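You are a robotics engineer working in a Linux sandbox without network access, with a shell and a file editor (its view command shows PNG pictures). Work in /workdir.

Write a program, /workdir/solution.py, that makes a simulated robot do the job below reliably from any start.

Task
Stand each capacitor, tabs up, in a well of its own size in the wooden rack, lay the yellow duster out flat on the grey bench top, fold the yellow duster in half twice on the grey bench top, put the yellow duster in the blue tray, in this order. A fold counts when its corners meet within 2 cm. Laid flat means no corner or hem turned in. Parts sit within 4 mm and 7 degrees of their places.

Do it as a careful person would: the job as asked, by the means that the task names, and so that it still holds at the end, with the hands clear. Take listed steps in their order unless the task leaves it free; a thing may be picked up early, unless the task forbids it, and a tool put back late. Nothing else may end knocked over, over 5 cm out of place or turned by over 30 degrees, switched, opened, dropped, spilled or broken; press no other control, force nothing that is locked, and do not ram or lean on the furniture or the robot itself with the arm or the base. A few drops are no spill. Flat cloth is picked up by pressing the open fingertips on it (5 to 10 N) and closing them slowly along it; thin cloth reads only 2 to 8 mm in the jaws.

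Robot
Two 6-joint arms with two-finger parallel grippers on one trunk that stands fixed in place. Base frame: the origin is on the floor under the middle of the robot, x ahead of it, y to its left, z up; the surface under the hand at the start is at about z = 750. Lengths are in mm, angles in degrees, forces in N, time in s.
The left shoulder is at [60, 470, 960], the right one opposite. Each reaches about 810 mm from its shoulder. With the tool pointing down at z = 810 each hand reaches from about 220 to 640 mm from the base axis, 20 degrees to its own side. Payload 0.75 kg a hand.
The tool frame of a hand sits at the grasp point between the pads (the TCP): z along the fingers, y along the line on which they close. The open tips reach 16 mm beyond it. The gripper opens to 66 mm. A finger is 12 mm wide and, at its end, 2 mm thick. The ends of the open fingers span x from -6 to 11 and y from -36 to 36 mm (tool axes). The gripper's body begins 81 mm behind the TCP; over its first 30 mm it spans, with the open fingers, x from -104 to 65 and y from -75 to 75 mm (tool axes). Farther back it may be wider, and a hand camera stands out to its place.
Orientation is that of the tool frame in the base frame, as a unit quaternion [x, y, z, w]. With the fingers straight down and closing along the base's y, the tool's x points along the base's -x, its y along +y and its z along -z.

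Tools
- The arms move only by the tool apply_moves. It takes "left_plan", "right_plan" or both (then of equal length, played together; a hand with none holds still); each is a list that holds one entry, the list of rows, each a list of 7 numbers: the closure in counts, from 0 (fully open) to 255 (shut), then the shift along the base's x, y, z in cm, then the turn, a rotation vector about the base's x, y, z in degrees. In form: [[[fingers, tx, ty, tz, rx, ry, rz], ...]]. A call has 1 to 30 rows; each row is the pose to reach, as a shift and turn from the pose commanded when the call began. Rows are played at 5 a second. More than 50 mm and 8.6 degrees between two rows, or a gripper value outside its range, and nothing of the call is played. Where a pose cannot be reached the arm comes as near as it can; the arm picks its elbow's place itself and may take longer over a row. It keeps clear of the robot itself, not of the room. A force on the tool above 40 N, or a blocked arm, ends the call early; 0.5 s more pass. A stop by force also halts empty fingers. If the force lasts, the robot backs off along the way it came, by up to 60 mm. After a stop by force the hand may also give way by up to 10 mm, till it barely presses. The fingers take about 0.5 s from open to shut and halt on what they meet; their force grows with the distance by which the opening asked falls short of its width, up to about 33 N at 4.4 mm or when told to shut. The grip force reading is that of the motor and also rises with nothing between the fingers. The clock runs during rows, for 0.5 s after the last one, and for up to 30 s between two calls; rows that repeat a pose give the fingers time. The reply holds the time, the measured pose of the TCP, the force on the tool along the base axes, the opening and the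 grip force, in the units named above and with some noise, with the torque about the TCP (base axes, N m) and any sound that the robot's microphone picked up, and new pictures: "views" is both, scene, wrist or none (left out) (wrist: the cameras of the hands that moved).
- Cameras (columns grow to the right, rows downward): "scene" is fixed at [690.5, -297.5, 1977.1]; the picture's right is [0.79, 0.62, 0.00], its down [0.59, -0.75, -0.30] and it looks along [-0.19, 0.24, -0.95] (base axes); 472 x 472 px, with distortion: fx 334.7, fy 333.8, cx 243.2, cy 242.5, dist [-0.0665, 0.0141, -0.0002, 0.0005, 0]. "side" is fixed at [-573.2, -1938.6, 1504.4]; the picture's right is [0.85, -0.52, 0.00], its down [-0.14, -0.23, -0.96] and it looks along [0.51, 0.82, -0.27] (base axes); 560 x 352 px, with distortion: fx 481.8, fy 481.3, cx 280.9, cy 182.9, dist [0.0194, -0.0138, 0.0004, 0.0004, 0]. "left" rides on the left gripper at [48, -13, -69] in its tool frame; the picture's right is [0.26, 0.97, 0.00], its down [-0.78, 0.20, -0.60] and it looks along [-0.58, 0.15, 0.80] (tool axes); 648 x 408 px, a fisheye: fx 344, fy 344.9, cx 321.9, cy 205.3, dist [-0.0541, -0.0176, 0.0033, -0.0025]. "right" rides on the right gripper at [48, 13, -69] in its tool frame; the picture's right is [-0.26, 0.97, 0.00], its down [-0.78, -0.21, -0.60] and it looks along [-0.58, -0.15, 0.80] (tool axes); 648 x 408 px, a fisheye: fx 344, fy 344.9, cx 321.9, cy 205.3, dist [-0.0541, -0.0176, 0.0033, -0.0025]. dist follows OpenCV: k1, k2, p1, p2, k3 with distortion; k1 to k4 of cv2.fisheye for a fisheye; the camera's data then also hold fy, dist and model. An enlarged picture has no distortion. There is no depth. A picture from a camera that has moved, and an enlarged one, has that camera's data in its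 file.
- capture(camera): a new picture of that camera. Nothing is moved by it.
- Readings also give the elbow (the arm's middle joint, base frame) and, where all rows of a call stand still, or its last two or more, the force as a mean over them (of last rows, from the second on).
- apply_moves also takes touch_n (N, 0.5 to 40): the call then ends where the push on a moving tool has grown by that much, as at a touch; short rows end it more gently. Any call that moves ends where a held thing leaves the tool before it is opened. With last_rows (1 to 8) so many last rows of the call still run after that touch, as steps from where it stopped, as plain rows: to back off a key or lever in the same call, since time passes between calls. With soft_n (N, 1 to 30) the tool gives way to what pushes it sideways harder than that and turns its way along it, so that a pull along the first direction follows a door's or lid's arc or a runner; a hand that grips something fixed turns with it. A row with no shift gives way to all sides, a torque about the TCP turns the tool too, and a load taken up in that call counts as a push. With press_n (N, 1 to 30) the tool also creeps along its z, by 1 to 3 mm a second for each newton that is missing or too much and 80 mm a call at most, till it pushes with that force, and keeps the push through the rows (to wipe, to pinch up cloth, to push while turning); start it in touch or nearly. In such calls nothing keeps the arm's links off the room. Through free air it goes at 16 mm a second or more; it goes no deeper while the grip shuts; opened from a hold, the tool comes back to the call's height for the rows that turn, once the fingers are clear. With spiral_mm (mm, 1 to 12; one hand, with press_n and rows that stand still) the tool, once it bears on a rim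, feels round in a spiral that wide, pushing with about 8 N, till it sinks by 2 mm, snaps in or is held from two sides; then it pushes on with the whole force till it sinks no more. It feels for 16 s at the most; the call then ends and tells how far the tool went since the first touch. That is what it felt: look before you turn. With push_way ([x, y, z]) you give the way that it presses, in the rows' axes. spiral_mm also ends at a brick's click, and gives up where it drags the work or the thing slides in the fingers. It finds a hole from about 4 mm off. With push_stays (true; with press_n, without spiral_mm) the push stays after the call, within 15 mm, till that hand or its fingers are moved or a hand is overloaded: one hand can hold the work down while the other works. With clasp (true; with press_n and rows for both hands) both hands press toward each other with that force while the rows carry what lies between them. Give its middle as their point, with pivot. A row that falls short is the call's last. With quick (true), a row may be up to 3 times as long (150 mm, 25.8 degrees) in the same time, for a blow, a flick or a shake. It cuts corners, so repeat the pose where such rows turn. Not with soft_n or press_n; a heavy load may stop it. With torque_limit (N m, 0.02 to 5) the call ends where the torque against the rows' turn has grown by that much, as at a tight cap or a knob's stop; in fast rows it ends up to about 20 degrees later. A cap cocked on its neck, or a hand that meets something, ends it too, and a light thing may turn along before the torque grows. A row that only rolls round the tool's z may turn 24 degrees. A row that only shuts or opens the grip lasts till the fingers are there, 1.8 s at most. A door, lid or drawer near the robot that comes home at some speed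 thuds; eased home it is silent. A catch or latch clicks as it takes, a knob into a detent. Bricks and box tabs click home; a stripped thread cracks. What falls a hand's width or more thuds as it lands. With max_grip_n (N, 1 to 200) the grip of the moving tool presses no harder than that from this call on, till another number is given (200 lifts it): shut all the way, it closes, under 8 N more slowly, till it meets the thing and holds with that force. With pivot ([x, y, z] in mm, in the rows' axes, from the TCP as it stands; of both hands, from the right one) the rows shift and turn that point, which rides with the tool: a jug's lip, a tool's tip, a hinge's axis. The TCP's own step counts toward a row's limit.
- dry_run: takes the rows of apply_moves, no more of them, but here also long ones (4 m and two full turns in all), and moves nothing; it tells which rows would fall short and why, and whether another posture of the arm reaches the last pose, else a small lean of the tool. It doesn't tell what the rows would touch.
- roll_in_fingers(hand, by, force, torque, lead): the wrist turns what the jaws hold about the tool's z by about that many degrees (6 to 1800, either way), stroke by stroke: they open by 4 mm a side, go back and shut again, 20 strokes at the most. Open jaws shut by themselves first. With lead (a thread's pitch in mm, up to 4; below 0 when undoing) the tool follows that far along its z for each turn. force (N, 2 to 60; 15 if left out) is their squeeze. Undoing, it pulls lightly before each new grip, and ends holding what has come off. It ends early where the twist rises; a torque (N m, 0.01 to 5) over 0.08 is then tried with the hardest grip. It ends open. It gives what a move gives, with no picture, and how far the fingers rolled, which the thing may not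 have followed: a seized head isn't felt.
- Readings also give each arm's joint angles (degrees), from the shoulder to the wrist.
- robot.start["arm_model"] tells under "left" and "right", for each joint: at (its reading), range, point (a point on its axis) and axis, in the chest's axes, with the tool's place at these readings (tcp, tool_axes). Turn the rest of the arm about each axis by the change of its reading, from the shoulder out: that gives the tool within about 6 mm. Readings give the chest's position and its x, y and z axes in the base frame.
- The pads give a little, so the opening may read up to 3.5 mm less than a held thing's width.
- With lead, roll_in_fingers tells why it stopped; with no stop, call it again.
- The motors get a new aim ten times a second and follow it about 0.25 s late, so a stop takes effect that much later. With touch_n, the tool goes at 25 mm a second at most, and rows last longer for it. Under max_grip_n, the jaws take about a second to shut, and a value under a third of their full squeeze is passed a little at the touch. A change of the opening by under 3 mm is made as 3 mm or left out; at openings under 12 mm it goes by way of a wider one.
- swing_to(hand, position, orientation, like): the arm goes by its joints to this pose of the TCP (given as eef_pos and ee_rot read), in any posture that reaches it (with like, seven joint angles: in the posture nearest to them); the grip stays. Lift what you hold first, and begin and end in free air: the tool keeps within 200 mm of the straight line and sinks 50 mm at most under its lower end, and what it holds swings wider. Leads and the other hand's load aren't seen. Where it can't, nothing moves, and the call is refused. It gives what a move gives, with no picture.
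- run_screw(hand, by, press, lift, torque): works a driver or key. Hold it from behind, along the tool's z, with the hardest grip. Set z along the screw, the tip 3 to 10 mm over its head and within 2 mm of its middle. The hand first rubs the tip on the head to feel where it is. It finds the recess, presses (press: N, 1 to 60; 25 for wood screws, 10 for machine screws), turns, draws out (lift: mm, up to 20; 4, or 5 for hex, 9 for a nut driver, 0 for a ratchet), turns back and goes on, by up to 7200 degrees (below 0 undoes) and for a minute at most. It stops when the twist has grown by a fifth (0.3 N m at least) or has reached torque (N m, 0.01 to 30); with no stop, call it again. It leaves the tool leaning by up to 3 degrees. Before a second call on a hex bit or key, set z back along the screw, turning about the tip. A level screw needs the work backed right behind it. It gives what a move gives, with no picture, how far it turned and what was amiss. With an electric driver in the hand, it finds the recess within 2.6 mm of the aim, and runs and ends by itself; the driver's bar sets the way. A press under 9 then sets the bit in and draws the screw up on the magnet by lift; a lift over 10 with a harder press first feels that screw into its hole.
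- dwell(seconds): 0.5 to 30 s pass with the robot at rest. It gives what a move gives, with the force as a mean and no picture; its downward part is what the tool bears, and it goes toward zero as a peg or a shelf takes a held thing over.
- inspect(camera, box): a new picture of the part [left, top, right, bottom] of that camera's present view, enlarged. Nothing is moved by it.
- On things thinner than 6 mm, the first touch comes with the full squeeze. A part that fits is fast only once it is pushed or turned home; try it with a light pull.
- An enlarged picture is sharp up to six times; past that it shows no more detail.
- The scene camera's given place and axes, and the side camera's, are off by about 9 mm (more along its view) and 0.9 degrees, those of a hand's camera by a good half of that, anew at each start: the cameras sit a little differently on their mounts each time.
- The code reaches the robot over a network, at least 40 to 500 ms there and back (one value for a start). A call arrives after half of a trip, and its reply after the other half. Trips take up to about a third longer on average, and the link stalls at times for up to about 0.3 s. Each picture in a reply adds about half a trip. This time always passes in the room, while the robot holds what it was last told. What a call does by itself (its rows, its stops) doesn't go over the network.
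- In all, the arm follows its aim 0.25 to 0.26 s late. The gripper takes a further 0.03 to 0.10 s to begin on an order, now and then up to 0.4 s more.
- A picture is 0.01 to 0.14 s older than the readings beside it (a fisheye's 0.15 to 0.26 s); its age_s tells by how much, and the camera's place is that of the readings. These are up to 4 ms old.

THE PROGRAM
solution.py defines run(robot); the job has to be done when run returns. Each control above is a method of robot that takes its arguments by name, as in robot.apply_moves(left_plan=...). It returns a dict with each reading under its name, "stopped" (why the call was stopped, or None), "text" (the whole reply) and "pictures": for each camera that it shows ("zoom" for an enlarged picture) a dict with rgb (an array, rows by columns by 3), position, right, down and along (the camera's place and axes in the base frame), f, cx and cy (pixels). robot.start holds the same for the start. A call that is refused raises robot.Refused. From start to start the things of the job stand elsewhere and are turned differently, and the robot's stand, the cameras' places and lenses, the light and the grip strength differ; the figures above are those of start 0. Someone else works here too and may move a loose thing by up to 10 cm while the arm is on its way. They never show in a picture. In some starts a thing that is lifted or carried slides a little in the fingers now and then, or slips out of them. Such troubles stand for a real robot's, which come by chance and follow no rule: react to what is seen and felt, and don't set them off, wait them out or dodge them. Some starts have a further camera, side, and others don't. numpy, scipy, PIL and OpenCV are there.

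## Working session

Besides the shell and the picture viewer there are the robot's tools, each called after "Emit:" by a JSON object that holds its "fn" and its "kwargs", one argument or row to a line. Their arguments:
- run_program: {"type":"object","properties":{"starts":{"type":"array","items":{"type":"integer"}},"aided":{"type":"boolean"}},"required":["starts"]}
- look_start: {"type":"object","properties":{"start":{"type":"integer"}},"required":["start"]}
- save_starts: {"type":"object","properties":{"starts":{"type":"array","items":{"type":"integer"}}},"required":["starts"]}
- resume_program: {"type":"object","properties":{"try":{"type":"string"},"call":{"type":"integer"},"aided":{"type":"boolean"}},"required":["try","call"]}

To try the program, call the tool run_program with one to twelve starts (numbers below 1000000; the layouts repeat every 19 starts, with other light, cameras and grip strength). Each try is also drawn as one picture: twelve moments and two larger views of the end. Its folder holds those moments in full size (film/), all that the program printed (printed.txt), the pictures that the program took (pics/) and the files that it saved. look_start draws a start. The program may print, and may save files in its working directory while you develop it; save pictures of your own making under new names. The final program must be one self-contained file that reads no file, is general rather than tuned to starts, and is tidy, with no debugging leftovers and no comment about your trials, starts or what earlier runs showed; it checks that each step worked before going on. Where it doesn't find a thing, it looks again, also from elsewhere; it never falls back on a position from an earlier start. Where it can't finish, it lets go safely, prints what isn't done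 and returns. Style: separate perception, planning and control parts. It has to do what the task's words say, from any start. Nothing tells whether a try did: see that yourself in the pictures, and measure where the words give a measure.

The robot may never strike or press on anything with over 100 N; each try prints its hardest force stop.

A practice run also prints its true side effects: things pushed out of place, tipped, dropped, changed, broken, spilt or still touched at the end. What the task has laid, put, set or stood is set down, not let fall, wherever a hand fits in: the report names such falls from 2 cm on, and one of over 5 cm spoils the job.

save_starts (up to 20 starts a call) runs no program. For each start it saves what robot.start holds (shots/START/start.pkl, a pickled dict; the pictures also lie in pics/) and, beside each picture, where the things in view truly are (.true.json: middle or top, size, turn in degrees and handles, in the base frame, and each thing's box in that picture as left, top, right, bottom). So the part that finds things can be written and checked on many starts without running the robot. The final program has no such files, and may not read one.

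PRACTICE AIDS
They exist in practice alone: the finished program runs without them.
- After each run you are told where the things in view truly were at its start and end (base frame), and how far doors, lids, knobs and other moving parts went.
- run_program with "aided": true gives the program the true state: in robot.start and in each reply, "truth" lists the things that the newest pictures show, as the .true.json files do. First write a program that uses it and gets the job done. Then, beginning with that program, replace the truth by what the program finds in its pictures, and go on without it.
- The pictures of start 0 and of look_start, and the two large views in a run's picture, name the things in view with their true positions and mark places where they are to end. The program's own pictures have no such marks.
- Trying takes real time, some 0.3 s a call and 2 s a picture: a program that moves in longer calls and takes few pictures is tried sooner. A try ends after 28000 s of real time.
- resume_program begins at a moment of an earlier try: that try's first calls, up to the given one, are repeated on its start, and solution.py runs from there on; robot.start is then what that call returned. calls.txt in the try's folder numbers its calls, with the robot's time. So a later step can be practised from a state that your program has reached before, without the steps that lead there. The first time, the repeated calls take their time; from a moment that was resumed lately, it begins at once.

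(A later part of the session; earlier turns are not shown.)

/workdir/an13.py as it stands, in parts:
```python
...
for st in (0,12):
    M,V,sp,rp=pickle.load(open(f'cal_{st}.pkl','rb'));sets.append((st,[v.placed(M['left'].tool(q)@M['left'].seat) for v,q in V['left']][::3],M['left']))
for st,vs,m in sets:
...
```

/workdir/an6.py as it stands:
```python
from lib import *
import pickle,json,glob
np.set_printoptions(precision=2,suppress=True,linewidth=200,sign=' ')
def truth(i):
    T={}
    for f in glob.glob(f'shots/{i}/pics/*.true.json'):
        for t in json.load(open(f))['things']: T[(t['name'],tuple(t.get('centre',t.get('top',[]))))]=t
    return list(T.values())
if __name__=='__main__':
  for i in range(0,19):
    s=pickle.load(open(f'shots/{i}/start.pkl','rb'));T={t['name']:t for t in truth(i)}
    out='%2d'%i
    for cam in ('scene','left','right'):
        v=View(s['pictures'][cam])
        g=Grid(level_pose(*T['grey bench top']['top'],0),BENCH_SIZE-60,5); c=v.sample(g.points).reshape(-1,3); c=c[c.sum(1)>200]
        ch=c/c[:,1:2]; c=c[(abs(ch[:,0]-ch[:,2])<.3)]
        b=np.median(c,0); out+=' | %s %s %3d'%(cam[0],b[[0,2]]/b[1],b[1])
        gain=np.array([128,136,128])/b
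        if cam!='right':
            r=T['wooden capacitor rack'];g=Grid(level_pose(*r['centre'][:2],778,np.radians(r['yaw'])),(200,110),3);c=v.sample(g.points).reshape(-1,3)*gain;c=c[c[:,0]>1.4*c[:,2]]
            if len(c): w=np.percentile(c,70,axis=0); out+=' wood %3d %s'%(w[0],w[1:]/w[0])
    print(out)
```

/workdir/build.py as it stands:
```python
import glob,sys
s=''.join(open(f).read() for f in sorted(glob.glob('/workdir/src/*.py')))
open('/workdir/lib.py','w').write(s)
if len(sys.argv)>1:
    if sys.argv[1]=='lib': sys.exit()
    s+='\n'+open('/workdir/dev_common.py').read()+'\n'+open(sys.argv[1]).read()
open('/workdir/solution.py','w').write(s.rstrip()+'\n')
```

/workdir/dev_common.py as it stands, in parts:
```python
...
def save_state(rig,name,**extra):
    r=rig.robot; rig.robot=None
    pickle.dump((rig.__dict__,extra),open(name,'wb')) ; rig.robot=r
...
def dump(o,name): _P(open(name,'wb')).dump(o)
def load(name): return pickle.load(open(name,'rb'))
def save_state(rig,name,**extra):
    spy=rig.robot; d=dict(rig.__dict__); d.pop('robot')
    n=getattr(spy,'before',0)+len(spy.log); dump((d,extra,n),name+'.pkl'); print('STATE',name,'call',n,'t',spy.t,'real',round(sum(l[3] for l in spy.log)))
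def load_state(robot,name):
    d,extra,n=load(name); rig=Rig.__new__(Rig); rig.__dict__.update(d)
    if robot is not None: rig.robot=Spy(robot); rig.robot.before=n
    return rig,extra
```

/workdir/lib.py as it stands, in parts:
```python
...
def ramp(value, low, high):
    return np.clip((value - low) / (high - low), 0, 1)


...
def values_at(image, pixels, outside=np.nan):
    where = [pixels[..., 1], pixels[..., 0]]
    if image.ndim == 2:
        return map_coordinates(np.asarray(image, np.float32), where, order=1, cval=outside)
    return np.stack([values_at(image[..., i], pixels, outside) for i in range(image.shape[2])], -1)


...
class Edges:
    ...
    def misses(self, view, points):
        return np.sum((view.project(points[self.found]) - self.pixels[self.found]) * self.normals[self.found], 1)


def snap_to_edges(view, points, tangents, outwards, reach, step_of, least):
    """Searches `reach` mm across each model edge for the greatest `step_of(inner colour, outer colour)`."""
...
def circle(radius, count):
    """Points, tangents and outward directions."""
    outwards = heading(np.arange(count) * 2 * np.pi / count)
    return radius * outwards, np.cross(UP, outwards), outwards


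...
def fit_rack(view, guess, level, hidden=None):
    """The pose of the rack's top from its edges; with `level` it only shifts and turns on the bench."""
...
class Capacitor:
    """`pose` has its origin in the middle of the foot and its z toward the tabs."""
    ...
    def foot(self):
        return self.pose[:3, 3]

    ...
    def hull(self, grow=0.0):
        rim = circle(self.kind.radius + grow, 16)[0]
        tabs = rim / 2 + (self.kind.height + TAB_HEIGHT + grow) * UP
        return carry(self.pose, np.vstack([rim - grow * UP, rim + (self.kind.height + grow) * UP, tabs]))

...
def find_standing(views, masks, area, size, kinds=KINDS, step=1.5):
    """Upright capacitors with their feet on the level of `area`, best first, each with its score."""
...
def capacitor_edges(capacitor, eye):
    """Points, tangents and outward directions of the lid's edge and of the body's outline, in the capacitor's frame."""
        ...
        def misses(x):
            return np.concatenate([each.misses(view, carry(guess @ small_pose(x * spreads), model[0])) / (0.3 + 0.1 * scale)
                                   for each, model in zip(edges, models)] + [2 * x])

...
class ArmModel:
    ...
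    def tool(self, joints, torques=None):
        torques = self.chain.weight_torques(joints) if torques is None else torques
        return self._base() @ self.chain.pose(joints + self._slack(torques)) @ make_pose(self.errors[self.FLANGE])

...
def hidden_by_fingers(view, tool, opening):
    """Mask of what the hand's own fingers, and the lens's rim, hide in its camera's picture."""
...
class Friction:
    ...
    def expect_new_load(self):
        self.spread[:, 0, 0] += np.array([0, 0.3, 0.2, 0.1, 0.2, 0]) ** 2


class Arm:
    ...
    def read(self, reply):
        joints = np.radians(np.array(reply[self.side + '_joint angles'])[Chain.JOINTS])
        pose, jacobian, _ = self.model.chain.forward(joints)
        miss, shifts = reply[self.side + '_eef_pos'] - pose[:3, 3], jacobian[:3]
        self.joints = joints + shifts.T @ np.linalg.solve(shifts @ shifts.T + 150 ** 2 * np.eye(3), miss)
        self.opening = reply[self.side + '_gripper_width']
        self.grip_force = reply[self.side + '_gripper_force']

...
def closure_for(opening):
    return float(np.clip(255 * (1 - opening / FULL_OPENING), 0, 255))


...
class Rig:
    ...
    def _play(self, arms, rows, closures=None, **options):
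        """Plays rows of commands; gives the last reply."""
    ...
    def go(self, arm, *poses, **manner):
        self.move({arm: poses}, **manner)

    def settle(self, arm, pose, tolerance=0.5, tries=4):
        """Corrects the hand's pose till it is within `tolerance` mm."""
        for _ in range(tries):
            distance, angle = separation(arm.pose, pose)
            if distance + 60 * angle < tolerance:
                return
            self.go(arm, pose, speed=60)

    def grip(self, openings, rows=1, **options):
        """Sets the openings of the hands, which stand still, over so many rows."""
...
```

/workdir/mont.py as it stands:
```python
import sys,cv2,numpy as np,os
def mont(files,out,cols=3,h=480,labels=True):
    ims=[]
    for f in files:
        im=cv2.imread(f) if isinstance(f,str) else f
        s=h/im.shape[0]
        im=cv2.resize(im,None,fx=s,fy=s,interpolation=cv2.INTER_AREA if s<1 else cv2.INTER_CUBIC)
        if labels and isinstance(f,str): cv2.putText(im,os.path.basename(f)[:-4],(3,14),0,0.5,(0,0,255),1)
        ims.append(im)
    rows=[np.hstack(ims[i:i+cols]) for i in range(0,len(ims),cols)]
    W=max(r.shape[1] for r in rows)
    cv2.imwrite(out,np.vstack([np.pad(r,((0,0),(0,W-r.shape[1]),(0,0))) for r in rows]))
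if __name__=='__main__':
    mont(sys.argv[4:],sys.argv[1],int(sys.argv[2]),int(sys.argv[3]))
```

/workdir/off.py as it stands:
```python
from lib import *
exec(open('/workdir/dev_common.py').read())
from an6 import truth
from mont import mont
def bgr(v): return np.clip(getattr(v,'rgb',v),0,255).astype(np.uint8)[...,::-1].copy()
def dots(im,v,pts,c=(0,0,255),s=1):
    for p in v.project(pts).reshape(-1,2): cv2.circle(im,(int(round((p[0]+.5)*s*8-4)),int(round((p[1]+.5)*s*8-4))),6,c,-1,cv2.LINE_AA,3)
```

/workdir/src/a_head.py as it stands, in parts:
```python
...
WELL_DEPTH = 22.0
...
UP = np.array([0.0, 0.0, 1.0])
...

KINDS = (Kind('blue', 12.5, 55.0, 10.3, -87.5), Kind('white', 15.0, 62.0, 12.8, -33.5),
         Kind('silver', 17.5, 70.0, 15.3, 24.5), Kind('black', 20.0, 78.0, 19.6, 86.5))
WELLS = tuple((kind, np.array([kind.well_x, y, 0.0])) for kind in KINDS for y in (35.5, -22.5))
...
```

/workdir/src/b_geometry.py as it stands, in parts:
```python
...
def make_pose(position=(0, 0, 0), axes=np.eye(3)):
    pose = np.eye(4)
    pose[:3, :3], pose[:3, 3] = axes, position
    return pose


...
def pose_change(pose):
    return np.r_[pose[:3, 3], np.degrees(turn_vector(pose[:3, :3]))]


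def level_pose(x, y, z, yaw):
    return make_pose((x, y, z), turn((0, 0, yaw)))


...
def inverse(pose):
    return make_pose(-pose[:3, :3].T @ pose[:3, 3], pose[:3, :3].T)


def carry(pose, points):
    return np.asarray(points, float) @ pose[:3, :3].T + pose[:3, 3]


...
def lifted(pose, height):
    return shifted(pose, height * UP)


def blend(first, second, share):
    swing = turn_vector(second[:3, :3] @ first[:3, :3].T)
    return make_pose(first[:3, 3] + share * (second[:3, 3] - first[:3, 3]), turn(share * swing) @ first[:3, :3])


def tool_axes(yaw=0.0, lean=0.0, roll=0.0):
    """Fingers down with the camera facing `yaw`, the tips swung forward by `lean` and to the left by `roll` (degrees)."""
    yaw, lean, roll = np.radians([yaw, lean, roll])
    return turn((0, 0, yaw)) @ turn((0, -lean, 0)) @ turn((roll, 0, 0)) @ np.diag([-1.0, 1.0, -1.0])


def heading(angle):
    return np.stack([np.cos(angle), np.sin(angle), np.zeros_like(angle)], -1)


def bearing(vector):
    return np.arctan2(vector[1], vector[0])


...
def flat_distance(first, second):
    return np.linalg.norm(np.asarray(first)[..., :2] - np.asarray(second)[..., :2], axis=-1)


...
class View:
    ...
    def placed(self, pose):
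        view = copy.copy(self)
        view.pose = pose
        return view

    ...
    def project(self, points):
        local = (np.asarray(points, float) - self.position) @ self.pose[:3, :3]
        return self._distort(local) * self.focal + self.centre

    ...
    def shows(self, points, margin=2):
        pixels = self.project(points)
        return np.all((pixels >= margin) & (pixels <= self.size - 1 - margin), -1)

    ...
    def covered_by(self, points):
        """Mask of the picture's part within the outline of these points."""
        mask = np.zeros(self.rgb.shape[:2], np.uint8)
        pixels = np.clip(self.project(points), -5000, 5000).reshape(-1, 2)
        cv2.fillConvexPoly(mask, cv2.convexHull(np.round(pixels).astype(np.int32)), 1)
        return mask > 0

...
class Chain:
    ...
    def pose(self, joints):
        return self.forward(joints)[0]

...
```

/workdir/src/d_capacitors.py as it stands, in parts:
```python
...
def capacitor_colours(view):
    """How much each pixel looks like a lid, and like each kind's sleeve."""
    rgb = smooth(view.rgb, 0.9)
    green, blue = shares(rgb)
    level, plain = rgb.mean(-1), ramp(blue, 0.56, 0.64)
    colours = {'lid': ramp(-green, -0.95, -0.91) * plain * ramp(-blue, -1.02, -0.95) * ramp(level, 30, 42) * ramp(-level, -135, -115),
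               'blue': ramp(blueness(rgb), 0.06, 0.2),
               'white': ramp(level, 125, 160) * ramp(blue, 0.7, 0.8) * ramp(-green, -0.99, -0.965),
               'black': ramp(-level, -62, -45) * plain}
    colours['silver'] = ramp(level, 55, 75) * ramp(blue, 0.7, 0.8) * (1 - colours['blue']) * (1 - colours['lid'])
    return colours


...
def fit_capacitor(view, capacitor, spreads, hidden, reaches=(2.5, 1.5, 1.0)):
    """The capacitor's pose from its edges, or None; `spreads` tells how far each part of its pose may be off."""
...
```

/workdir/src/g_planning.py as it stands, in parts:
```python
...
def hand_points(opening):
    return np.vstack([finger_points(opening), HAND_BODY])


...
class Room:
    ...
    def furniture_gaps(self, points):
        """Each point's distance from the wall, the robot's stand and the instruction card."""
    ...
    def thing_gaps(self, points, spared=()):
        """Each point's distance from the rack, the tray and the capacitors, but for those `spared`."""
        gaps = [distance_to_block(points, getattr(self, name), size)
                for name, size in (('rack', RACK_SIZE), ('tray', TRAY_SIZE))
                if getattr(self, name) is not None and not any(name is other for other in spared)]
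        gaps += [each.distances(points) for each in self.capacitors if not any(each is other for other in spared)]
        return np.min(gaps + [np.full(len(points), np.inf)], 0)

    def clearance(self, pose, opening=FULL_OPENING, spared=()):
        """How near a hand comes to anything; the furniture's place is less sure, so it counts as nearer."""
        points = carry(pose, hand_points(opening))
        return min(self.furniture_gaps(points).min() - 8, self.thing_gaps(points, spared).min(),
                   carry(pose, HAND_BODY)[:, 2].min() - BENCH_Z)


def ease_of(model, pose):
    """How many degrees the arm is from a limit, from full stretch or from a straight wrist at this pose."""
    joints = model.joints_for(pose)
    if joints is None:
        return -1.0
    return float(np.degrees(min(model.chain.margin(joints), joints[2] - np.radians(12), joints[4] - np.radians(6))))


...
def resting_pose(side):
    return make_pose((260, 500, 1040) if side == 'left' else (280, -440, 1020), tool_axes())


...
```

View /workdir/v/a.png

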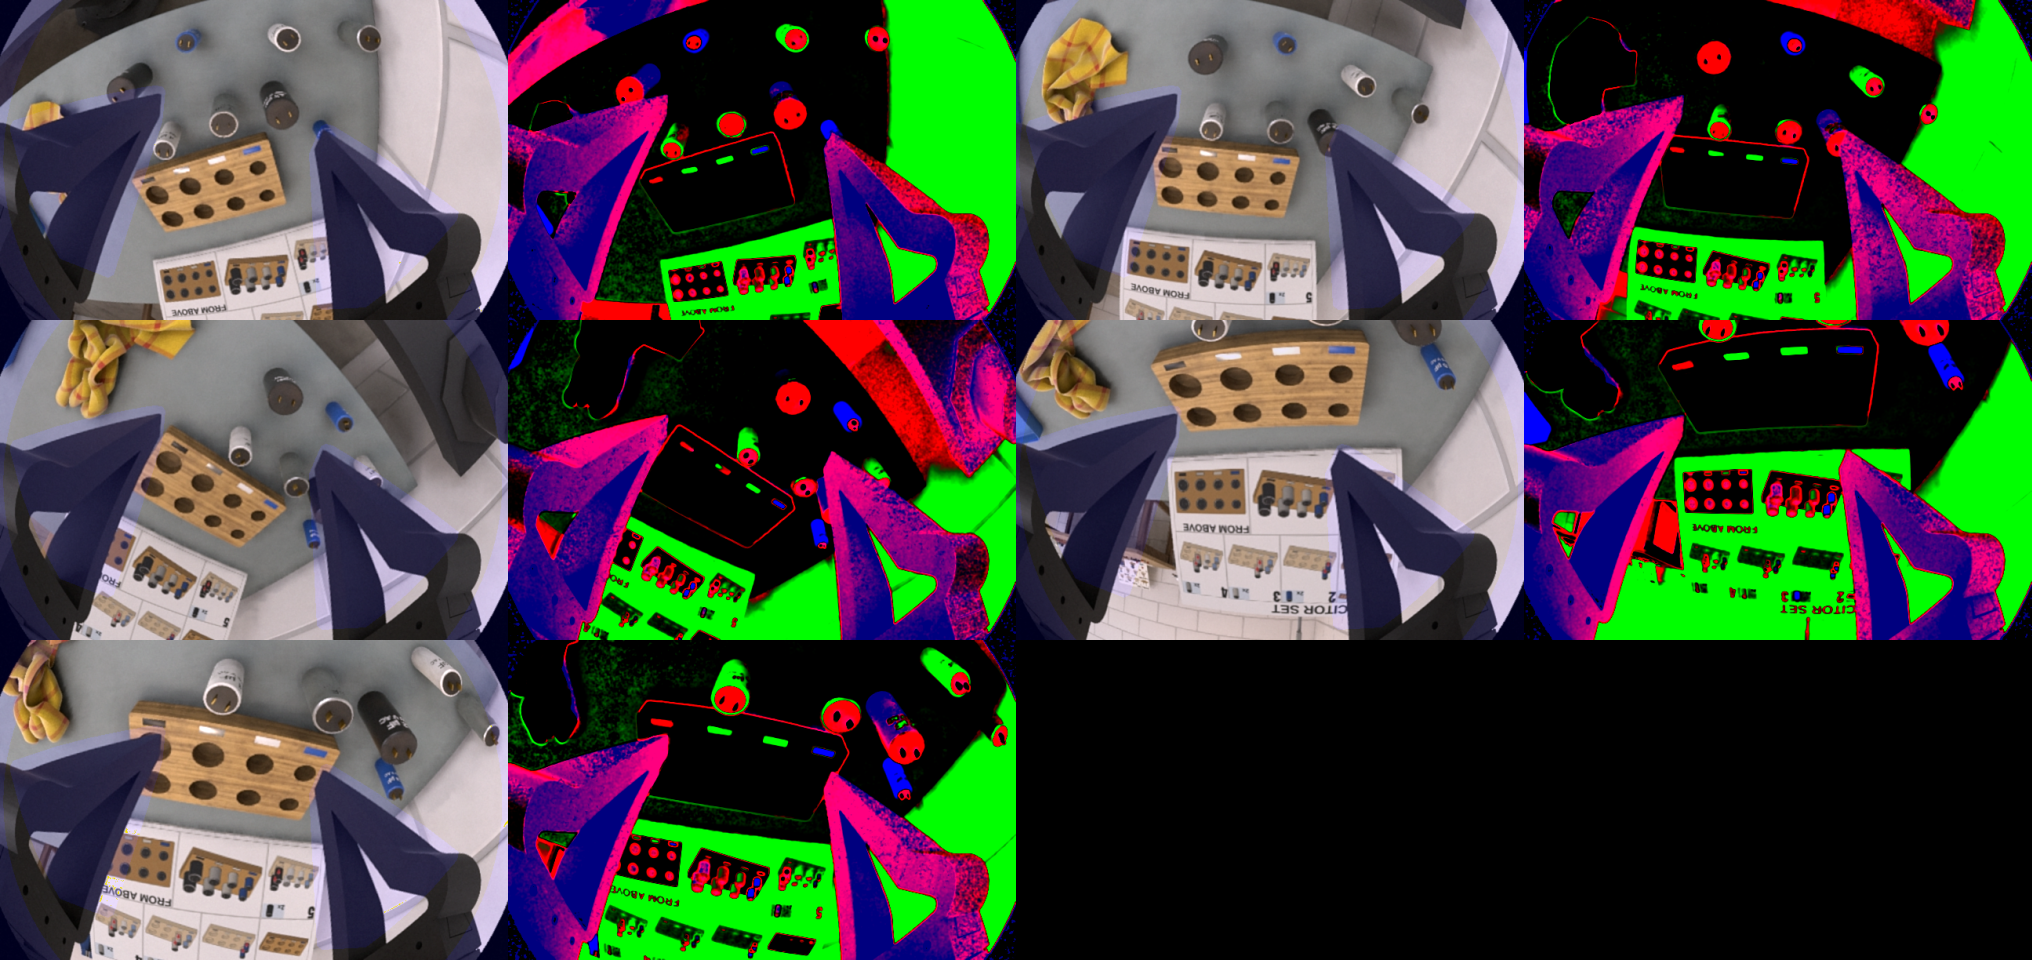

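```bash
cd /workdir; cat > an14.py <<'EOF'
from off import *
import dataclasses
sets=[]
for st in (0,12):
    M,V,sp,rp=pickle.load(open(f'cal_{st}.pkl','rb'));sets.append((st,[v.placed(M['left'].tool(q)@M['left'].seat) for v,q in V['left']],M['left']))
ims=[]
for st,vs,m in sets:
    masks=[hidden_by_fingers(v,v.pose@inverse(m.seat),66) for v in vs]
    F=find_standing(vs[::3],masks[::3],level_pose(440,380,750,0),(480,560))
    for s,c in sorted(F[:8],key=lambda f:f[1].kind.radius):
        if s<.3: continue
        x=np.array([*c.foot[:2],c.kind.height,c.kind.lid])
        use=[(v,k) for v,k in zip(vs,masks) if v.shows(c.lid,25) and values_at(k,v.project(c.hull()),1).mean()<.1 and np.linalg.norm(v.project(c.lid)-v.centre)<260]
        P0,T0,O0=circle(1,48)
        for reach in (3,2,1.2,1):
            Es=[snap_to_edges(v,P0*x[3]+(x[0],x[1],750+x[2]),T0,O0,reach,(lambda i,o:np.linalg.norm(o-i,axis=-1)) if c.kind.name=='black' else (lambda i,o:o[...,2]-i[...,2]),12) for v,k in use]
            f=least_squares(lambda x:np.concatenate([e.misses(v,P0*x[3]+(x[0],x[1],750+x[2])) for e,(v,k) in zip(Es,use)]),x,loss='cauchy',f_scale=.5);x=f.x
        print(st,c.kind.name,len(use),x,np.median(np.abs(f.fun)).round(2))
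        if st==0:
          for v,k in sorted(use,key=lambda u:np.linalg.norm(u[0].position-c.lid))[:3]:
            c2=Capacitor(dataclasses.replace(c.kind,height=x[2],lid=x[3]),make_pose((x[0],x[1],750)))
            im=cv2.resize(bgr(v),None,fx=4,fy=4,interpolation=cv2.INTER_CUBIC)
            for pts,_,_ in capacitor_edges(c2,v.position): dots(im,v,carry(c2.pose,pts),s=4)
            p=(v.project((c.lid+c.foot)/2)*4).astype(int)+200;ims.append(np.pad(im,((200,200),(200,200),(0,0)))[p[1]-170:p[1]+170,p[0]-170:p[0]+170])
mont(ims,'v/a.png',6,340)
EOF
python3 an14.py
```

```text
0 blue 3 [ 297.77  384.95   55.1    10.2 ] 0.2
0 blue 11 [ 470.59  540.98   55.59   10.2 ] 0.19
0 white 6 [ 424.65  318.35   61.79   12.68] 0.18
0 white 4 [ 318.29  498.52   61.84   12.69] 0.19
0 silver 2 [ 325.56  599.22   70.35   15.26] 0.23
0 silver 7 [ 404.41  405.66   69.73   15.13] 0.19
0 black 4 [ 329.17  297.09   76.56   20.01] 0.21
0 black 9 [ 403.2   476.8    76.77   19.97] 0.19
12 blue 5 [ 414.09  288.89   54.58   10.18] 0.22
12 white 4 [ 313.62  484.49   61.62   12.74] 0.21
12 white 3 [ 424.28  189.17   61.23   12.74] 0.18
12 silver 5 [ 381.41  415.63   69.81   15.15] 0.27
12 silver 6 [ 456.66  553.63   70.14   15.25] 0.26
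12 black 2 [ 326.23  221.48   76.12   20.02] 0.14
12 black 4 [ 517.83  535.71   76.91   19.94] 0.26
```

View /workdir/v/a.png

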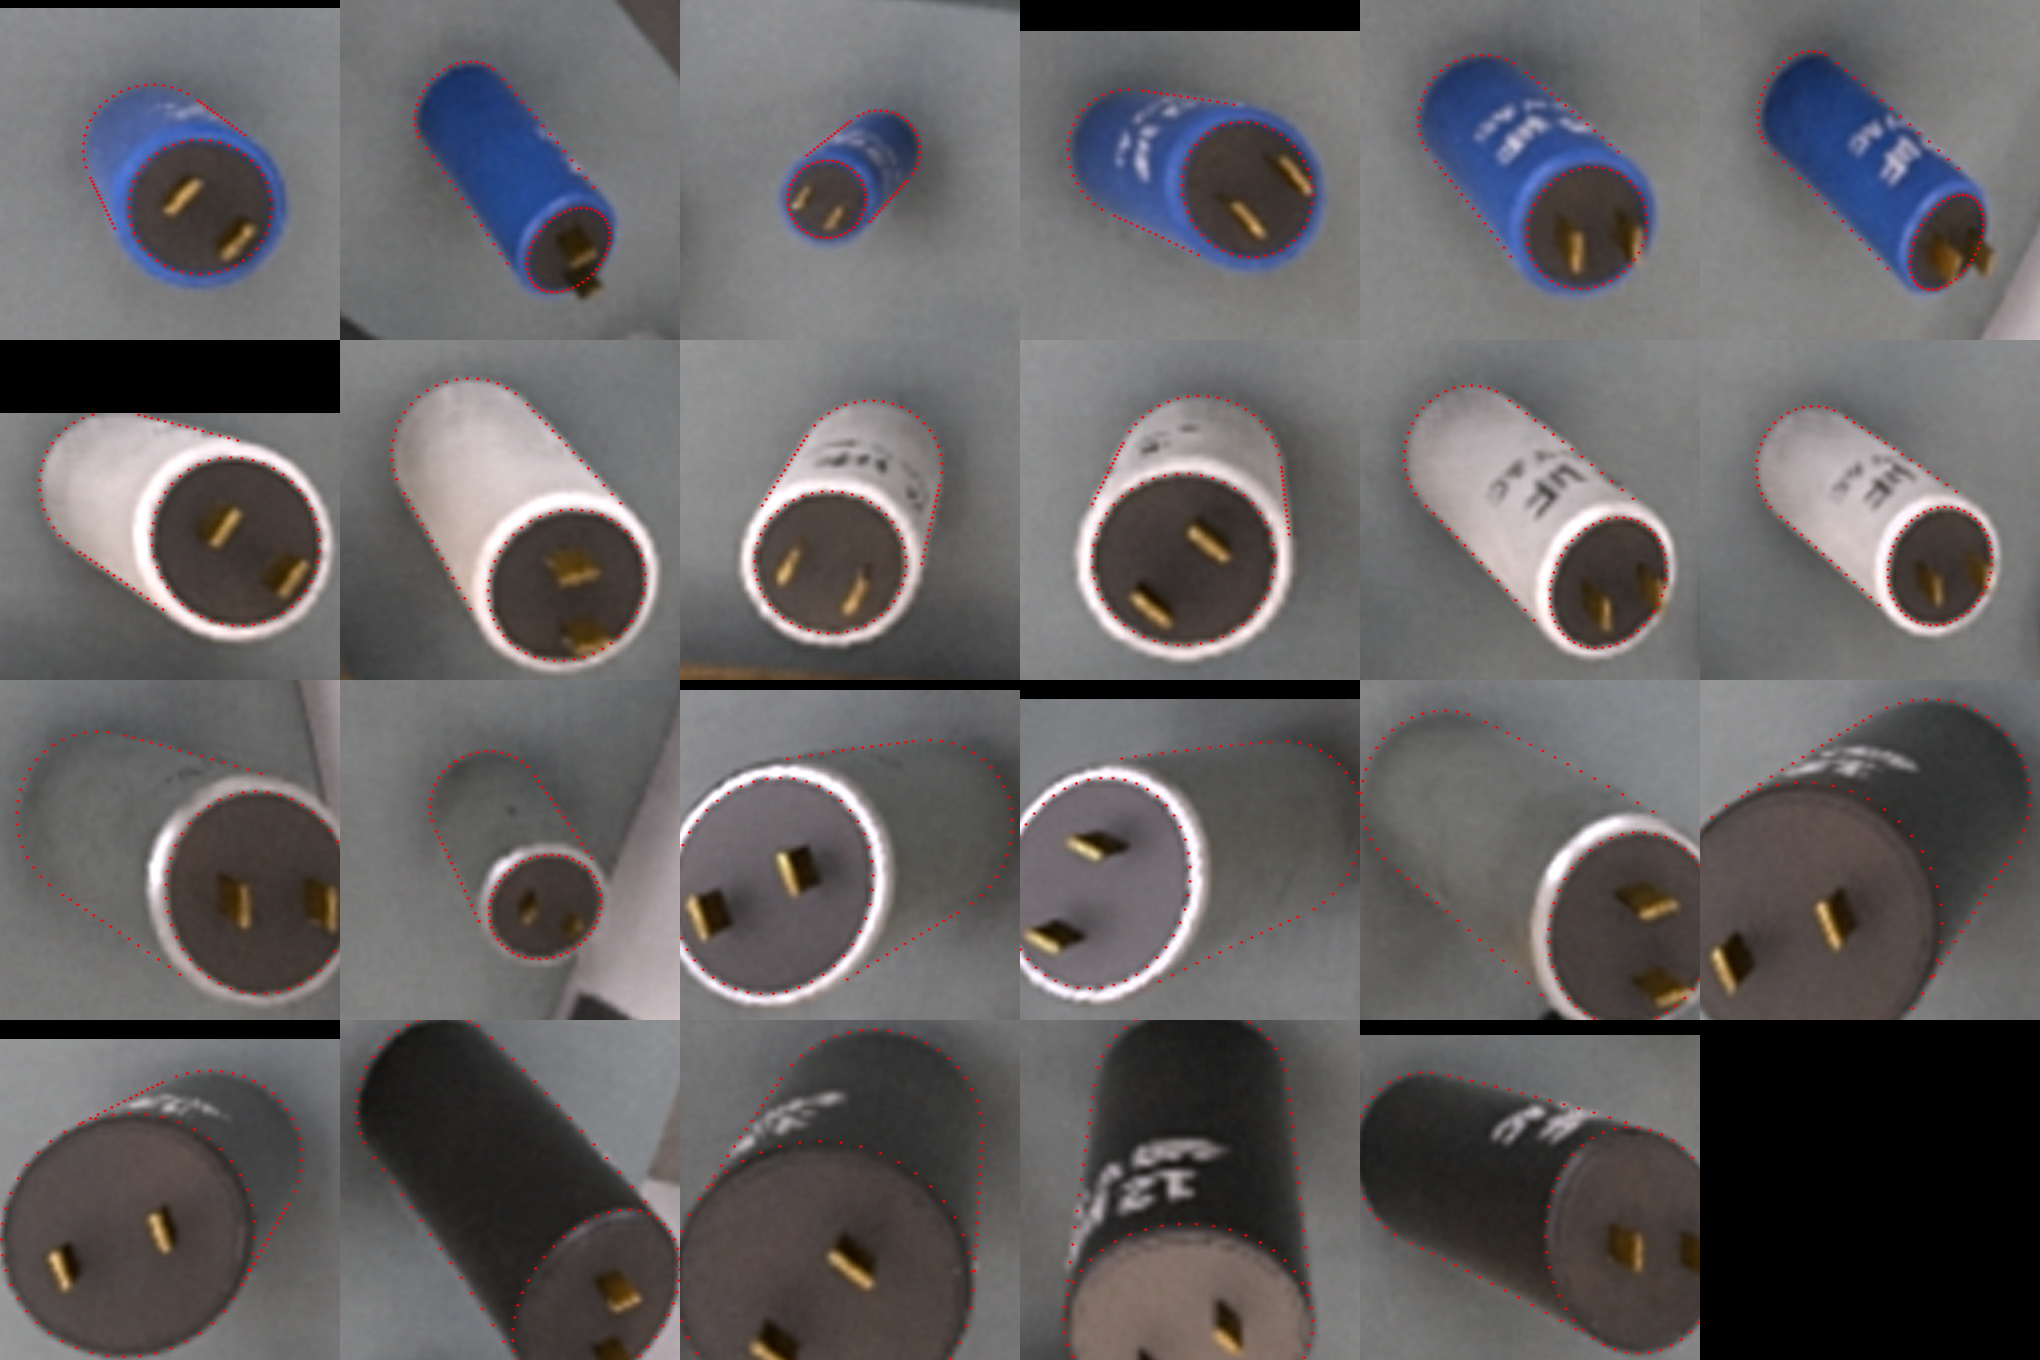

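```bash
cd /workdir; python3 - <<'EOF'
s=open('/workdir/src/a_head.py').read()
s=s.replace("10.3, -87.5","10.2, -87.5").replace("12.8, -33.5","12.7, -33.5").replace("15.3, 24.5","15.2, 24.5").replace("78.0, 19.6","76.7, 20.0")
open('/workdir/src/a_head.py','w').write(s)
s=open('/workdir/src/d_capacitors.py').read()
a=s.index("    colours = {'lid'");b=s.index("               'blue'")
s=s[:a]+"""    lid = ramp(-green, -0.965, -0.93) * ramp(-blue, -1.15, -1.08) * ramp(level, 30, 42) * ramp(-level, -145, -125)
    tabs = cv2.morphologyEx(lid * plain, cv2.MORPH_CLOSE, cv2.getStructuringElement(cv2.MORPH_ELLIPSE, (11, 11)))
    colours = {'lid': np.maximum(lid * plain, tabs * (1 - plain)),
"""+s[b:]
open('/workdir/src/d_capacitors.py','w').write(s)
s=open('/workdir/src/g_planning.py').read()
s+='''

PAD = np.array([2.0, 0.0, 8.0])              # where the fingers bear on a rigid thing, in the tool frame
GRIP_DEPTH = 14.0                            # of that point, below a capacitor's lid
GRIP_ROOM, RELEASE_ROOM = 14.0, 8.0          # by how much the fingers open wider than a capacitor


def hand_on(kind, foot, yaw, lean):
    """The hand's pose when it holds an upright capacitor whose foot is at `foot`."""
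    axes = tool_axes(yaw, lean)
    return make_pose(foot + (kind.height - GRIP_DEPTH) * UP - axes @ PAD, axes)


def well_floor(room, well):
    return carry(room.rack, WELLS[well][1]) - WELL_DEPTH * UP


def best_yaw(room, model, capacitor, foot, lean, opening):
    """The merit and the yaw of the best way to come down on a capacitor at `foot` with this lean."""
    best = (-np.inf, None)
    natural = np.degrees(bearing(foot - model.chain.shoulder)) / 2
    for yaw in np.arange(-100.0, 101.0, 10.0):
        pose = hand_on(capacitor.kind, foot, yaw, lean)
        gap = min(room.clearance(lifted(pose, height), opening, (capacitor, 'rack')) for height in (0, 20, 45))
        merit = min(gap, 12.0) - 0.03 * abs(yaw - natural)
        if gap > 2 and merit > best[0]:
            ease = min(ease_of(model, lifted(pose, height)) for height in (-5, 110))
            merit -= 0.3 * max(0.0, 20 - ease)
            if ease > 4 and merit > best[0]:
                best = (merit, yaw)
    return best


def plan_transfer(room, model, capacitor, well):
    """Merit, lean, yaw at the bench and yaw at the well for taking a capacitor to a well; None if there is no way."""
    plans, width = [], 2 * capacitor.kind.radius
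    for lean in (0.0, 10.0, 20.0, 28.0, 36.0):
        (first, pick), (second, place) = (best_yaw(room, model, capacitor, foot, lean, width + extra)
                                          for foot, extra in ((capacitor.foot, GRIP_ROOM), (well_floor(room, well), RELEASE_ROOM)))
        if pick is not None and place is not None:
            plans.append((first + second - 0.1 * lean, lean, pick, place))
            if plans[-1][0] > 20:
                break
    return max(plans, default=None)


def least_gap(room, start, end, points, spared):
    """How near these points of the tool frame come to anything on the straight way between two poses."""
    count = int(np.linalg.norm(end[:3, 3] - start[:3, 3]) / 15) + 5
    swept = np.vstack([carry(blend(start, end, share), points) for share in np.linspace(0, 1, count)])
    return min(room.thing_gaps(swept, spared).min(), room.furniture_gaps(swept).min() + 6)


def route_over(room, start, end, points, spared=()):
    """Poses that lead up from `start`, across as low as is safe, and down to `end`."""
    for height in max(start[2, 3], end[2, 3]) + np.arange(0.0, 200.0, 12.0):
        first, second = (lifted(pose, height - pose[2, 3]) for pose in (start, end))
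        if least_gap(room, first, second, points, spared) > 13:
            break
    return [lifted(first, 4), lifted(second, 4), end] if height > max(start[2, 3], end[2, 3]) else [first, second, end]
'''
open('/workdir/src/g_planning.py','w').write(s)
EOF
cat > dev_p1.py <<'EOF'
def run(robot):
    rig,E=load_state(robot,'/workdir/runs/008_start0/surveyed.pkl'); spy=rig.robot; room=E['room']; L=rig.left; vs=E['views']
    F=find_standing(vs,[hidden_by_fingers(v,v.pose@inverse(L.model.seat),66) for v in vs],level_pose(440,380,750,0),(480,560))
    room.capacitors=[c for s,c in F[:8]]; D=[]
    def look(tag,c):
        v=rig.look(L); D.append((tag,v.placed(v.pose),L.pose,L.opening,c.kind.name,c.pose.copy(),room.rack.copy())); D[-1][1].rgb=np.clip(v.rgb,0,255).astype(np.uint8); return v,hidden_by_fingers(v,L.pose,L.opening)
    for n in range(8):
        t=time.time()
        c=min((c for c in room.capacitors if c.well is None),key=lambda c:flat_distance(c.foot,room.rack[:3,3])); k=c.kind
        w=next(i for i,(kk,_) in enumerate(WELLS) if kk is k and all(o.well!=i for o in room.capacitors))
        m,lean,y1,y2=plan_transfer(room,L.model,c,w); print('==',k.name,c.foot,'merit %.1f'%m,lean,y1,y2,'%.1fs'%(time.time()-t),spy.t)
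        L.closure=closure_for(2*k.radius+GRIP_ROOM)
        rig.go(L,*route_over(room,L.pose,lifted(hand_on(k,c.foot,y1,lean),48),hand_points(66)))
        v,hid=look('hover',c); f=fit_capacitor(v,c,(4,4,.7,.01,.01,.01),hid); print(' hover fit',None if f is None else f[:3,3]-c.foot)
        if f is not None: c.pose=level_pose(*f[:2,3],750,0)
        g=hand_on(k,c.foot,y1,lean); rig.go(L,g,speed=80); rig.settle(L,g,1.2,2); e=L.position-g[:3,3]
        rig.grip({L:0},rows=4); 
        c.pose=level_pose(*c.foot,np.radians(y1))
        v,hid=look('closed',c); f=fit_capacitor(v,c,(2,2,1,2,2,.01),hid); print(' err',e,'opening',L.opening,'closed fit',None if f is None else pose_change(inverse(c.pose)@f),'in tool',carry(inverse(L.pose),c.lid))
        held=inverse(L.pose)@(c.pose if f is None else f); L.friction.expect_new_load()
        pts=np.vstack([hand_points(L.opening),Capacitor(k,held).hull()])
        def target(h,back=0): return level_pose(*(well_floor(room,w)+(WELL_DEPTH+h)*UP-back*heading(np.radians(y2))),np.radians(y2))@inverse(held)
        rig.go(L,*route_over(room,lifted(L.pose,15),target(15),pts,(c,)),speed=120)
        for it in range(1):
            c.pose=L.pose@held
            v,hid=look('well',c); f=fit_capacitor(v,c,(2,1,3,1.5,4,.01),hid); print(' held fit',None if f is None else pose_change(inverse(c.pose)@f))
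            if f is not None: held=inverse(L.pose)@f; c.pose=f
            for o in room.capacitors: hid|=v.covered_by(o.hull(2))
            s=fit_rack(v,room.rack,True,hid); print(' rack',None if s is None else (pose_change(inverse(room.rack)@s.pose),s.support))
            if s: room.rack=s.pose
        rig.go(L,target(3),speed=50); rig.settle(L,target(3),.8,3); e=(L.pose@held)[:3,3]-well_floor(room,w)
        rig.go(L,target(-10),speed=20,free=False); e2=(L.pose@held)[:3,3]-well_floor(room,w); print(' before',e,'after',e2,spy.last['left_wrist_force'])
        if e2[2]>WELL_DEPTH-4:
            r=rig._play([L],[[L.command]]*3,press_n=8,spiral_mm=3,push_way=[0,0,-1]); L.command=None; print(' spiral',r['text'].split('chest axes')[1][60:],(L.pose@held)[:3,3]-well_floor(room,w))
        else:
            r=rig._play([L],[[L.command]]*12,press_n=5,push_way=[0,0,-1]); L.command=None; print(' press',r['stopped'],(L.pose@held)[:3,3]-well_floor(room,w))
        c.pose=L.pose@held; look('down',c)
        L.command=L.model.chain.pose(L.joints)
        rig.grip({L:2*k.radius+RELEASE_ROOM},rows=2); c.well=w; c.pose=make_pose(well_floor(room,w)); L.friction.expect_new_load()
        p=L.pose; rig.go(L,lifted(p,50),free=False); print(' up err',L.position-lifted(p,50)[:3,3]); L.command=None
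        look('after',c)
    dump(D,'views.pkl'); rig.go(L,resting_pose('left'))
    save_state(rig,'racked',room=room)
EOF
python3 build.py dev_p1.py
```

```text
(no output)
```

Emit:
{"fn": "resume_program", "kwargs": {
  "try": "runs/008_start0",
  "call": 54,
  "aided": true
}}

```text
start 0: the program ran to its end; ended at 397 s after 155 calls; force stops 0; side effects: none; picture: runs/010_start0/film.png
truly, at the start (base frame, mm): wooden capacitor rack middle [533.0, 343.0, 764.0], turned -85.0 degrees; blue capacitor middle [297.0, 382.0, 782.0], turned -116.0 degrees; blue capacitor middle [471.0, 536.0, 782.0], turned -70.0 degrees; white capacitor middle [423.0, 314.0, 785.0], turned -107.0 degrees; white capacitor middle [318.0, 495.0, 785.0], turned -59.0 degrees; silver capacitor middle [326.0, 596.0, 789.0], turned -101.0 degrees; silver capacitor middle [404.0, 402.0, 789.0], turned -102.0 degrees; black capacitor middle [403.0, 473.0, 793.0], turned -70.0 degrees; black capacitor middle [328.0, 293.0, 793.0], turned -62.0 degrees; yellow duster middle [431.0, 66.0, 768.0], its own corners [[517.0, 90.0, 751.0], [569.0, 37.0, 763.0], [298.0, 75.0, 752.0], [399.0, 164.0, 751.0]], 26% lying open; grey bench top top [600.0, 115.0, 750.0], turned 90.0 degrees; duster tray top [450.0, -250.0, 754.0], turned -90.0 degrees; blue tray middle [450.0, -250.0, 765.0], turned -90.0 degrees
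truly, at the end (base frame, mm): wooden capacitor rack middle [551.0, 338.0, 764.0], turned -86.0 degrees; blue capacitor middle [501.0, 426.0, 790.0], turned -100.0 degrees; blue capacitor middle [581.0, 428.0, 790.0], turned -129.0 degrees; white capacitor middle [585.0, 374.0, 793.0], turned -97.0 degrees; white capacitor middle [527.0, 370.0, 793.0], turned -59.0 degrees; silver capacitor middle [531.0, 312.0, 797.0], turned 178.0 degrees; silver capacitor middle [589.0, 317.0, 797.0], turned -92.0 degrees; black capacitor middle [593.0, 254.0, 801.0], turned -111.0 degrees; black capacitor middle [535.0, 250.0, 801.0], turned -53.0 degrees; yellow duster middle [431.0, 66.0, 768.0], its own corners [[517.0, 90.0, 751.0], [569.0, 37.0, 763.0], [298.0, 75.0, 752.0], [399.0, 164.0, 751.0]], 26% lying open; grey bench top top [600.0, 115.0, 750.0], turned 90.0 degrees; duster tray top [450.0, -250.0, 754.0], turned -90.0 degrees; blue tray middle [450.0, -250.0, 765.0], turned -90.0 degrees; wire brush middle [380.0, -750.0, 770.0], turned 160.0 degrees; steel motor plate middle [120.0, -750.0, 753.0], turned 90.0 degrees
.62 -0.43  0.08  0.43 -0.  ]
 rack (array([ 2.03,  2.4 ,  0.  ,  0.  ,  0.  ,  0.46]), 14)
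 before [-0.87 -0.16 24.4 ] after [-0.47 -1.04 11.33] [3.2, -1.2, -2.1]
 press None [ 5.18 -3.67  0.54]
 up err [ 1.26 -0.23  4.57]
== blue [ 471.5  542.   750. ] merit 22.1 0.0 0.0 -60.0 0.1s 196.4
 hover fit [-0.75 -1.02  0.76]
 err [-1.64 -0.5  -0.31] opening 23.1 closed fit [-1.28  0.25  4.27  1.31 -1.69  0.  ] in tool [ 0.36  0.03 -5.93]
 held fit [-2.38  1.77  2.08 -0.67  1.66  0.  ]
 rack (array([ 1.03,  0.74,  0.  ,  0.  ,  0.  ,  0.31]), 68)
 before [-1.38  1.29 24.7 ] after [  0.2    1.18  10.38] [-4.0, 1.3, -2.9]
 press None [ 5.12  0.31  6.85]
 up err [ 2.27 -1.46  3.93]
== black [ 329.  296.  750.] merit 23.8 0.0 -20.0 -10.0 0.1s 234.4
 hover fit [ 0.69  0.64 -0.46]
 err [ 1.05 -1.18  1.46] opening 38.0 closed fit [ 0.6  -0.49 -1.68 -0.09  0.94 -0.  ] in tool [ 3.34  0.84 -4.57]
 held fit [ 0.09  0.27 -0.82 -0.36  0.71 -0.  ]
 rack (array([ 0.39,  4.75,  0.  ,  0.  ,  0.  , -1.11]), 119)
 before [ 0.62 -0.1  24.01] after [-0.38 -0.37 11.75] [-1.9, 2.2, -5.0]
 press None [ 5.23 -2.88  0.54]
 up err [ 1.98 -1.96  5.49]
== blue [ 297.5  384.5  750. ] merit 20.1 0.0 0.0 0.0 0.1s 270.7
 hover fit [ 0.58  0.08  0.05]
 err [-0.48  0.12  0.03] opening 22.8 closed fit [ 0.91  0.13  2.49  0.11 -1.68  0.  ] in tool [ 2.33  0.14 -6.  ]
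 held fit [-2.09 -2.14  1.08 -2.1   2.72  0.  ]
 rack (array([ 1.03,  0.77,  0.  ,  0.  ,  0.  ,  0.64]), 78)
 before [ 2.35 -0.39 25.55] after [ 5.38 -0.1  24.86] [0.5, -0.7, 16.0]
 spiral , 1.0]] [  3.85   0.02  24.59]
 up err [ 0.8   6.64 -6.71]
== white [ 318.5  498.5  750. ] merit 23.7 0.0 0.0 0.0 0.1s 318.6
 hover fit [-0.13 -0.65  0.24]
 err [ 1.68 -0.48  1.23] opening 28.7 closed fit [-0.07  0.01  1.41  0.57 -0.66  0.  ] in tool [ 3.65  0.38 -4.59]
 held fit [ 0.16  0.39  0.34  0.01  0.07  0.  ]
 rack (array([-0.48,  0.26,  0.  ,  0.  ,  0.  ,  1.25]), 40)
 before [-0.72 -0.9  25.14] after [  0.94   0.11  11.56] [10.3, -0.9, -1.3]
 press None [ 3.96 -0.26  3.35]
 up err [ 3.5  -1.28  4.27]
== silver [ 326.  599.  750.] merit 5.9 36.0 90.0 10.0 0.5s 354.6
 hover fit [-0.63 -1.58  1.07]
 err [ 0.56  0.17  0.24] opening 33.3 closed fit [ 0.02 -0.15  0.68  0.31 -0.3   0.  ] in tool [-6.98  0.29 -3.25]
 held fit [ 2.08  0.11 -0.55 -0.03 -0.31  0.  ]
 rack None
 before [ 0.68 -0.21 25.15] after [  0.97   0.28  13.24] [-1.2, 2.9, -3.1]
 press None [ 5.75 -1.17  3.72]
 up err [ 3.12 -2.4   4.44]
STATE racked call 209 t 396.8 real 296
```

```bash
cd /workdir; cat runs/010*/printed.txt | cut -c1-400
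```

```text
== white [ 425.   318.5  750. ] merit 23.8 0.0 -10.0 0.0 0.1s 86.3
 hover fit [ 0.13 -0.44  0.91]
 err [-0.03  0.15  0.63] opening 28.4 closed fit [ 0.63 -0.26  1.9  -0.03 -0.85  0.  ] in tool [ 2.68  0.14 -4.81]
 held fit [ 0.01 -0.06  0.18 -0.06  0.08 -0.  ]
 rack (array([-0.24,  0.18,  0.  ,  0.  ,  0.  , -0.02]), 134)
 before [ 1.67 -0.44 28.37] after [-0.56 -0.08 11.95] [-5.5, 1.4, -2.2]
 press None [ 6.33 -1.05  3.68]
 up err [ 3.09 -0.32  4.4 ]
== silver [ 404.   405.5  750. ] merit 23.6 0.0 -10.0 0.0 0.1s 122.3
 hover fit [ 0.37  0.03  0.96]
 err [ 0.05 -0.3   0.56] opening 33.7 closed fit [-0.45 -0.37  1.56 -0.17 -0.34  0.  ] in tool [ 2.56  0.11 -5.46]
 held fit [ 1.34  0.13  0.79  0.28 -0.21 -0.  ]
 rack (array([-0.  ,  4.28,  0.  ,  0.  ,  0.  , -1.03]), 133)
 before [ 0.16 -0.91 25.04] after [-0.38 -0.32 10.78] [-0.3, -1.0, -3.2]
 press None [ 4.01 -1.74  3.44]
 up err [ 3.3  -1.35  3.68]
== black [ 402.5  476.   750. ] merit 22.6 0.0 0.0 -40.0 0.2s 158.2
 hover fit [ 1.21  0.62 -0.62]
 err [-0.07 -0.54  0.3 ] opening 38.3 closed fit [ 0.54 -0.13 -2.3   0.15  2.12 -0.  ] in tool [ 2.22  0.89 -5.49]
 held fit [ 0.12  0.62 -0.43  0.08  0.43 -0.  ]
 rack (array([ 2.03,  2.4 ,  0.  ,  0.  ,  0.  ,  0.46]), 14)
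 before [-0.87 -0.16 24.4 ] after [-0.47 -1.04 11.33] [3.2, -1.2, -2.1]
 press None [ 5.18 -3.67  0.54]
 up err [ 1.26 -0.23  4.57]
== blue [ 471.5  542.   750. ] merit 22.1 0.0 0.0 -60.0 0.1s 196.4
 hover fit [-0.75 -1.02  0.76]
 err [-1.64 -0.5  -0.31] opening 23.1 closed fit [-1.28  0.25  4.27  1.31 -1.69  0.  ] in tool [ 0.36  0.03 -5.93]
 held fit [-2.38  1.77  2.08 -0.67  1.66  0.  ]
 rack (array([ 1.03,  0.74,  0.  ,  0.  ,  0.  ,  0.31]), 68)
 before [-1.38  1.29 24.7 ] after [  0.2    1.18  10.38] [-4.0, 1.3, -2.9]
 press None [ 5.12  0.31  6.85]
 up err [ 2.27 -1.46  3.93]
== black [ 329.  296.  750.] merit 23.8 0.0 -20.0 -10.0 0.1s 234.4
 hover fit [ 0.69  0.64 -0.46]
 err [ 1.05 -1.18  1.46] opening 38.0 closed fit [ 0.6  -0.49 -1.68 -0.09  0.94 -0.  ] in tool [ 3.34  0.84 -4.57]
 held fit [ 0.09  0.27 -0.82 -0.36  0.71 -0.  ]
 rack (array([ 0.39,  4.75,  0.  ,  0.  ,  0.  , -1.11]), 119)
 before [ 0.62 -0.1  24.01] after [-0.38 -0.37 11.75] [-1.9, 2.2, -5.0]
 press None [ 5.23 -2.88  0.54]
 up err [ 1.98 -1.96  5.49]
== blue [ 297.5  384.5  750. ] merit 20.1 0.0 0.0 0.0 0.1s 270.7
 hover fit [ 0.58  0.08  0.05]
 err [-0.48  0.12  0.03] opening 22.8 closed fit [ 0.91  0.13  2.49  0.11 -1.68  0.  ] in tool [ 2.33  0.14 -6.  ]
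 held fit [-2.09 -2.14  1.08 -2.1   2.72  0.  ]
 rack (array([ 1.03,  0.77,  0.  ,  0.  ,  0.  ,  0.64]), 78)
 before [ 2.35 -0.39 25.55] after [ 5.38 -0.1  24.86] [0.5, -0.7, 16.0]
 spiral , 1.0]] [  3.85   0.02  24.59]
 up err [ 0.8   6.64 -6.71]
== white [ 318.5  498.5  750. ] merit 23.7 0.0 0.0 0.0 0.1s 318.6
 hover fit [-0.13 -0.65  0.24]
 err [ 1.68 -0.48  1.23] opening 28.7 closed fit [-0.07  0.01  1.41  0.57 -0.66  0.  ] in tool [ 3.65  0.38 -4.59]
 held fit [ 0.16  0.39  0.34  0.01  0.07  0.  ]
 rack (array([-0.48,  0.26,  0.  ,  0.  ,  0.  ,  1.25]), 40)
 before [-0.72 -0.9  25.14] after [  0.94   0.11  11.56] [10.3, -0.9, -1.3]
 press None [ 3.96 -0.26  3.35]
 up err [ 3.5  -1.28  4.27]
== silver [ 326.  599.  750.] merit 5.9 36.0 90.0 10.0 0.5s 354.6
 hover fit [-0.63 -1.58  1.07]
 err [ 0.56  0.17  0.24] opening 33.3 closed fit [ 0.02 -0.15  0.68  0.31 -0.3   0.  ] in tool [-6.98  0.29 -3.25]
 held fit [ 2.08  0.11 -0.55 -0.03 -0.31  0.  ]
 rack None
 before [ 0.68 -0.21 25.15] after [  0.97   0.28  13.24] [-1.2, 2.9, -3.1]
 press None [ 5.75 -1.17  3.72]
 up err [ 3.12 -2.4   4.44]
STATE racked call 209 t 396.8 real 296
```

```bash
cd /workdir; cat > an15.py <<'EOF'
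from off import *
D=load('runs/010_start0/views.pkl');K={k.name:k for k in KINDS};ims=[]
sel=eval(sys.argv[1]) if 0 else None
for n in (0,1,2,3,5,7):
  for tag,v,tool,op,kn,pose,rack in D[5*n:5*n+5]:
    if tag in('after',): continue
    v.rgb=v.rgb.astype(np.float32);c=Capacitor(K[kn],pose);im=bgr(v);hid=hidden_by_fingers(v,tool,op)
    im[cv2.morphologyEx(hid.astype(np.uint8),cv2.MORPH_GRADIENT,np.ones((2,2)))>0]=(0,255,0)
    for pts,_,_ in capacitor_edges(c,v.position): dots(im,v,carry(pose,pts))
    ims.append(im[:310,80:570])
mont(ims,'v/a.png',4,310)
EOF
python3 an15.py
```

```text
(no output)
```

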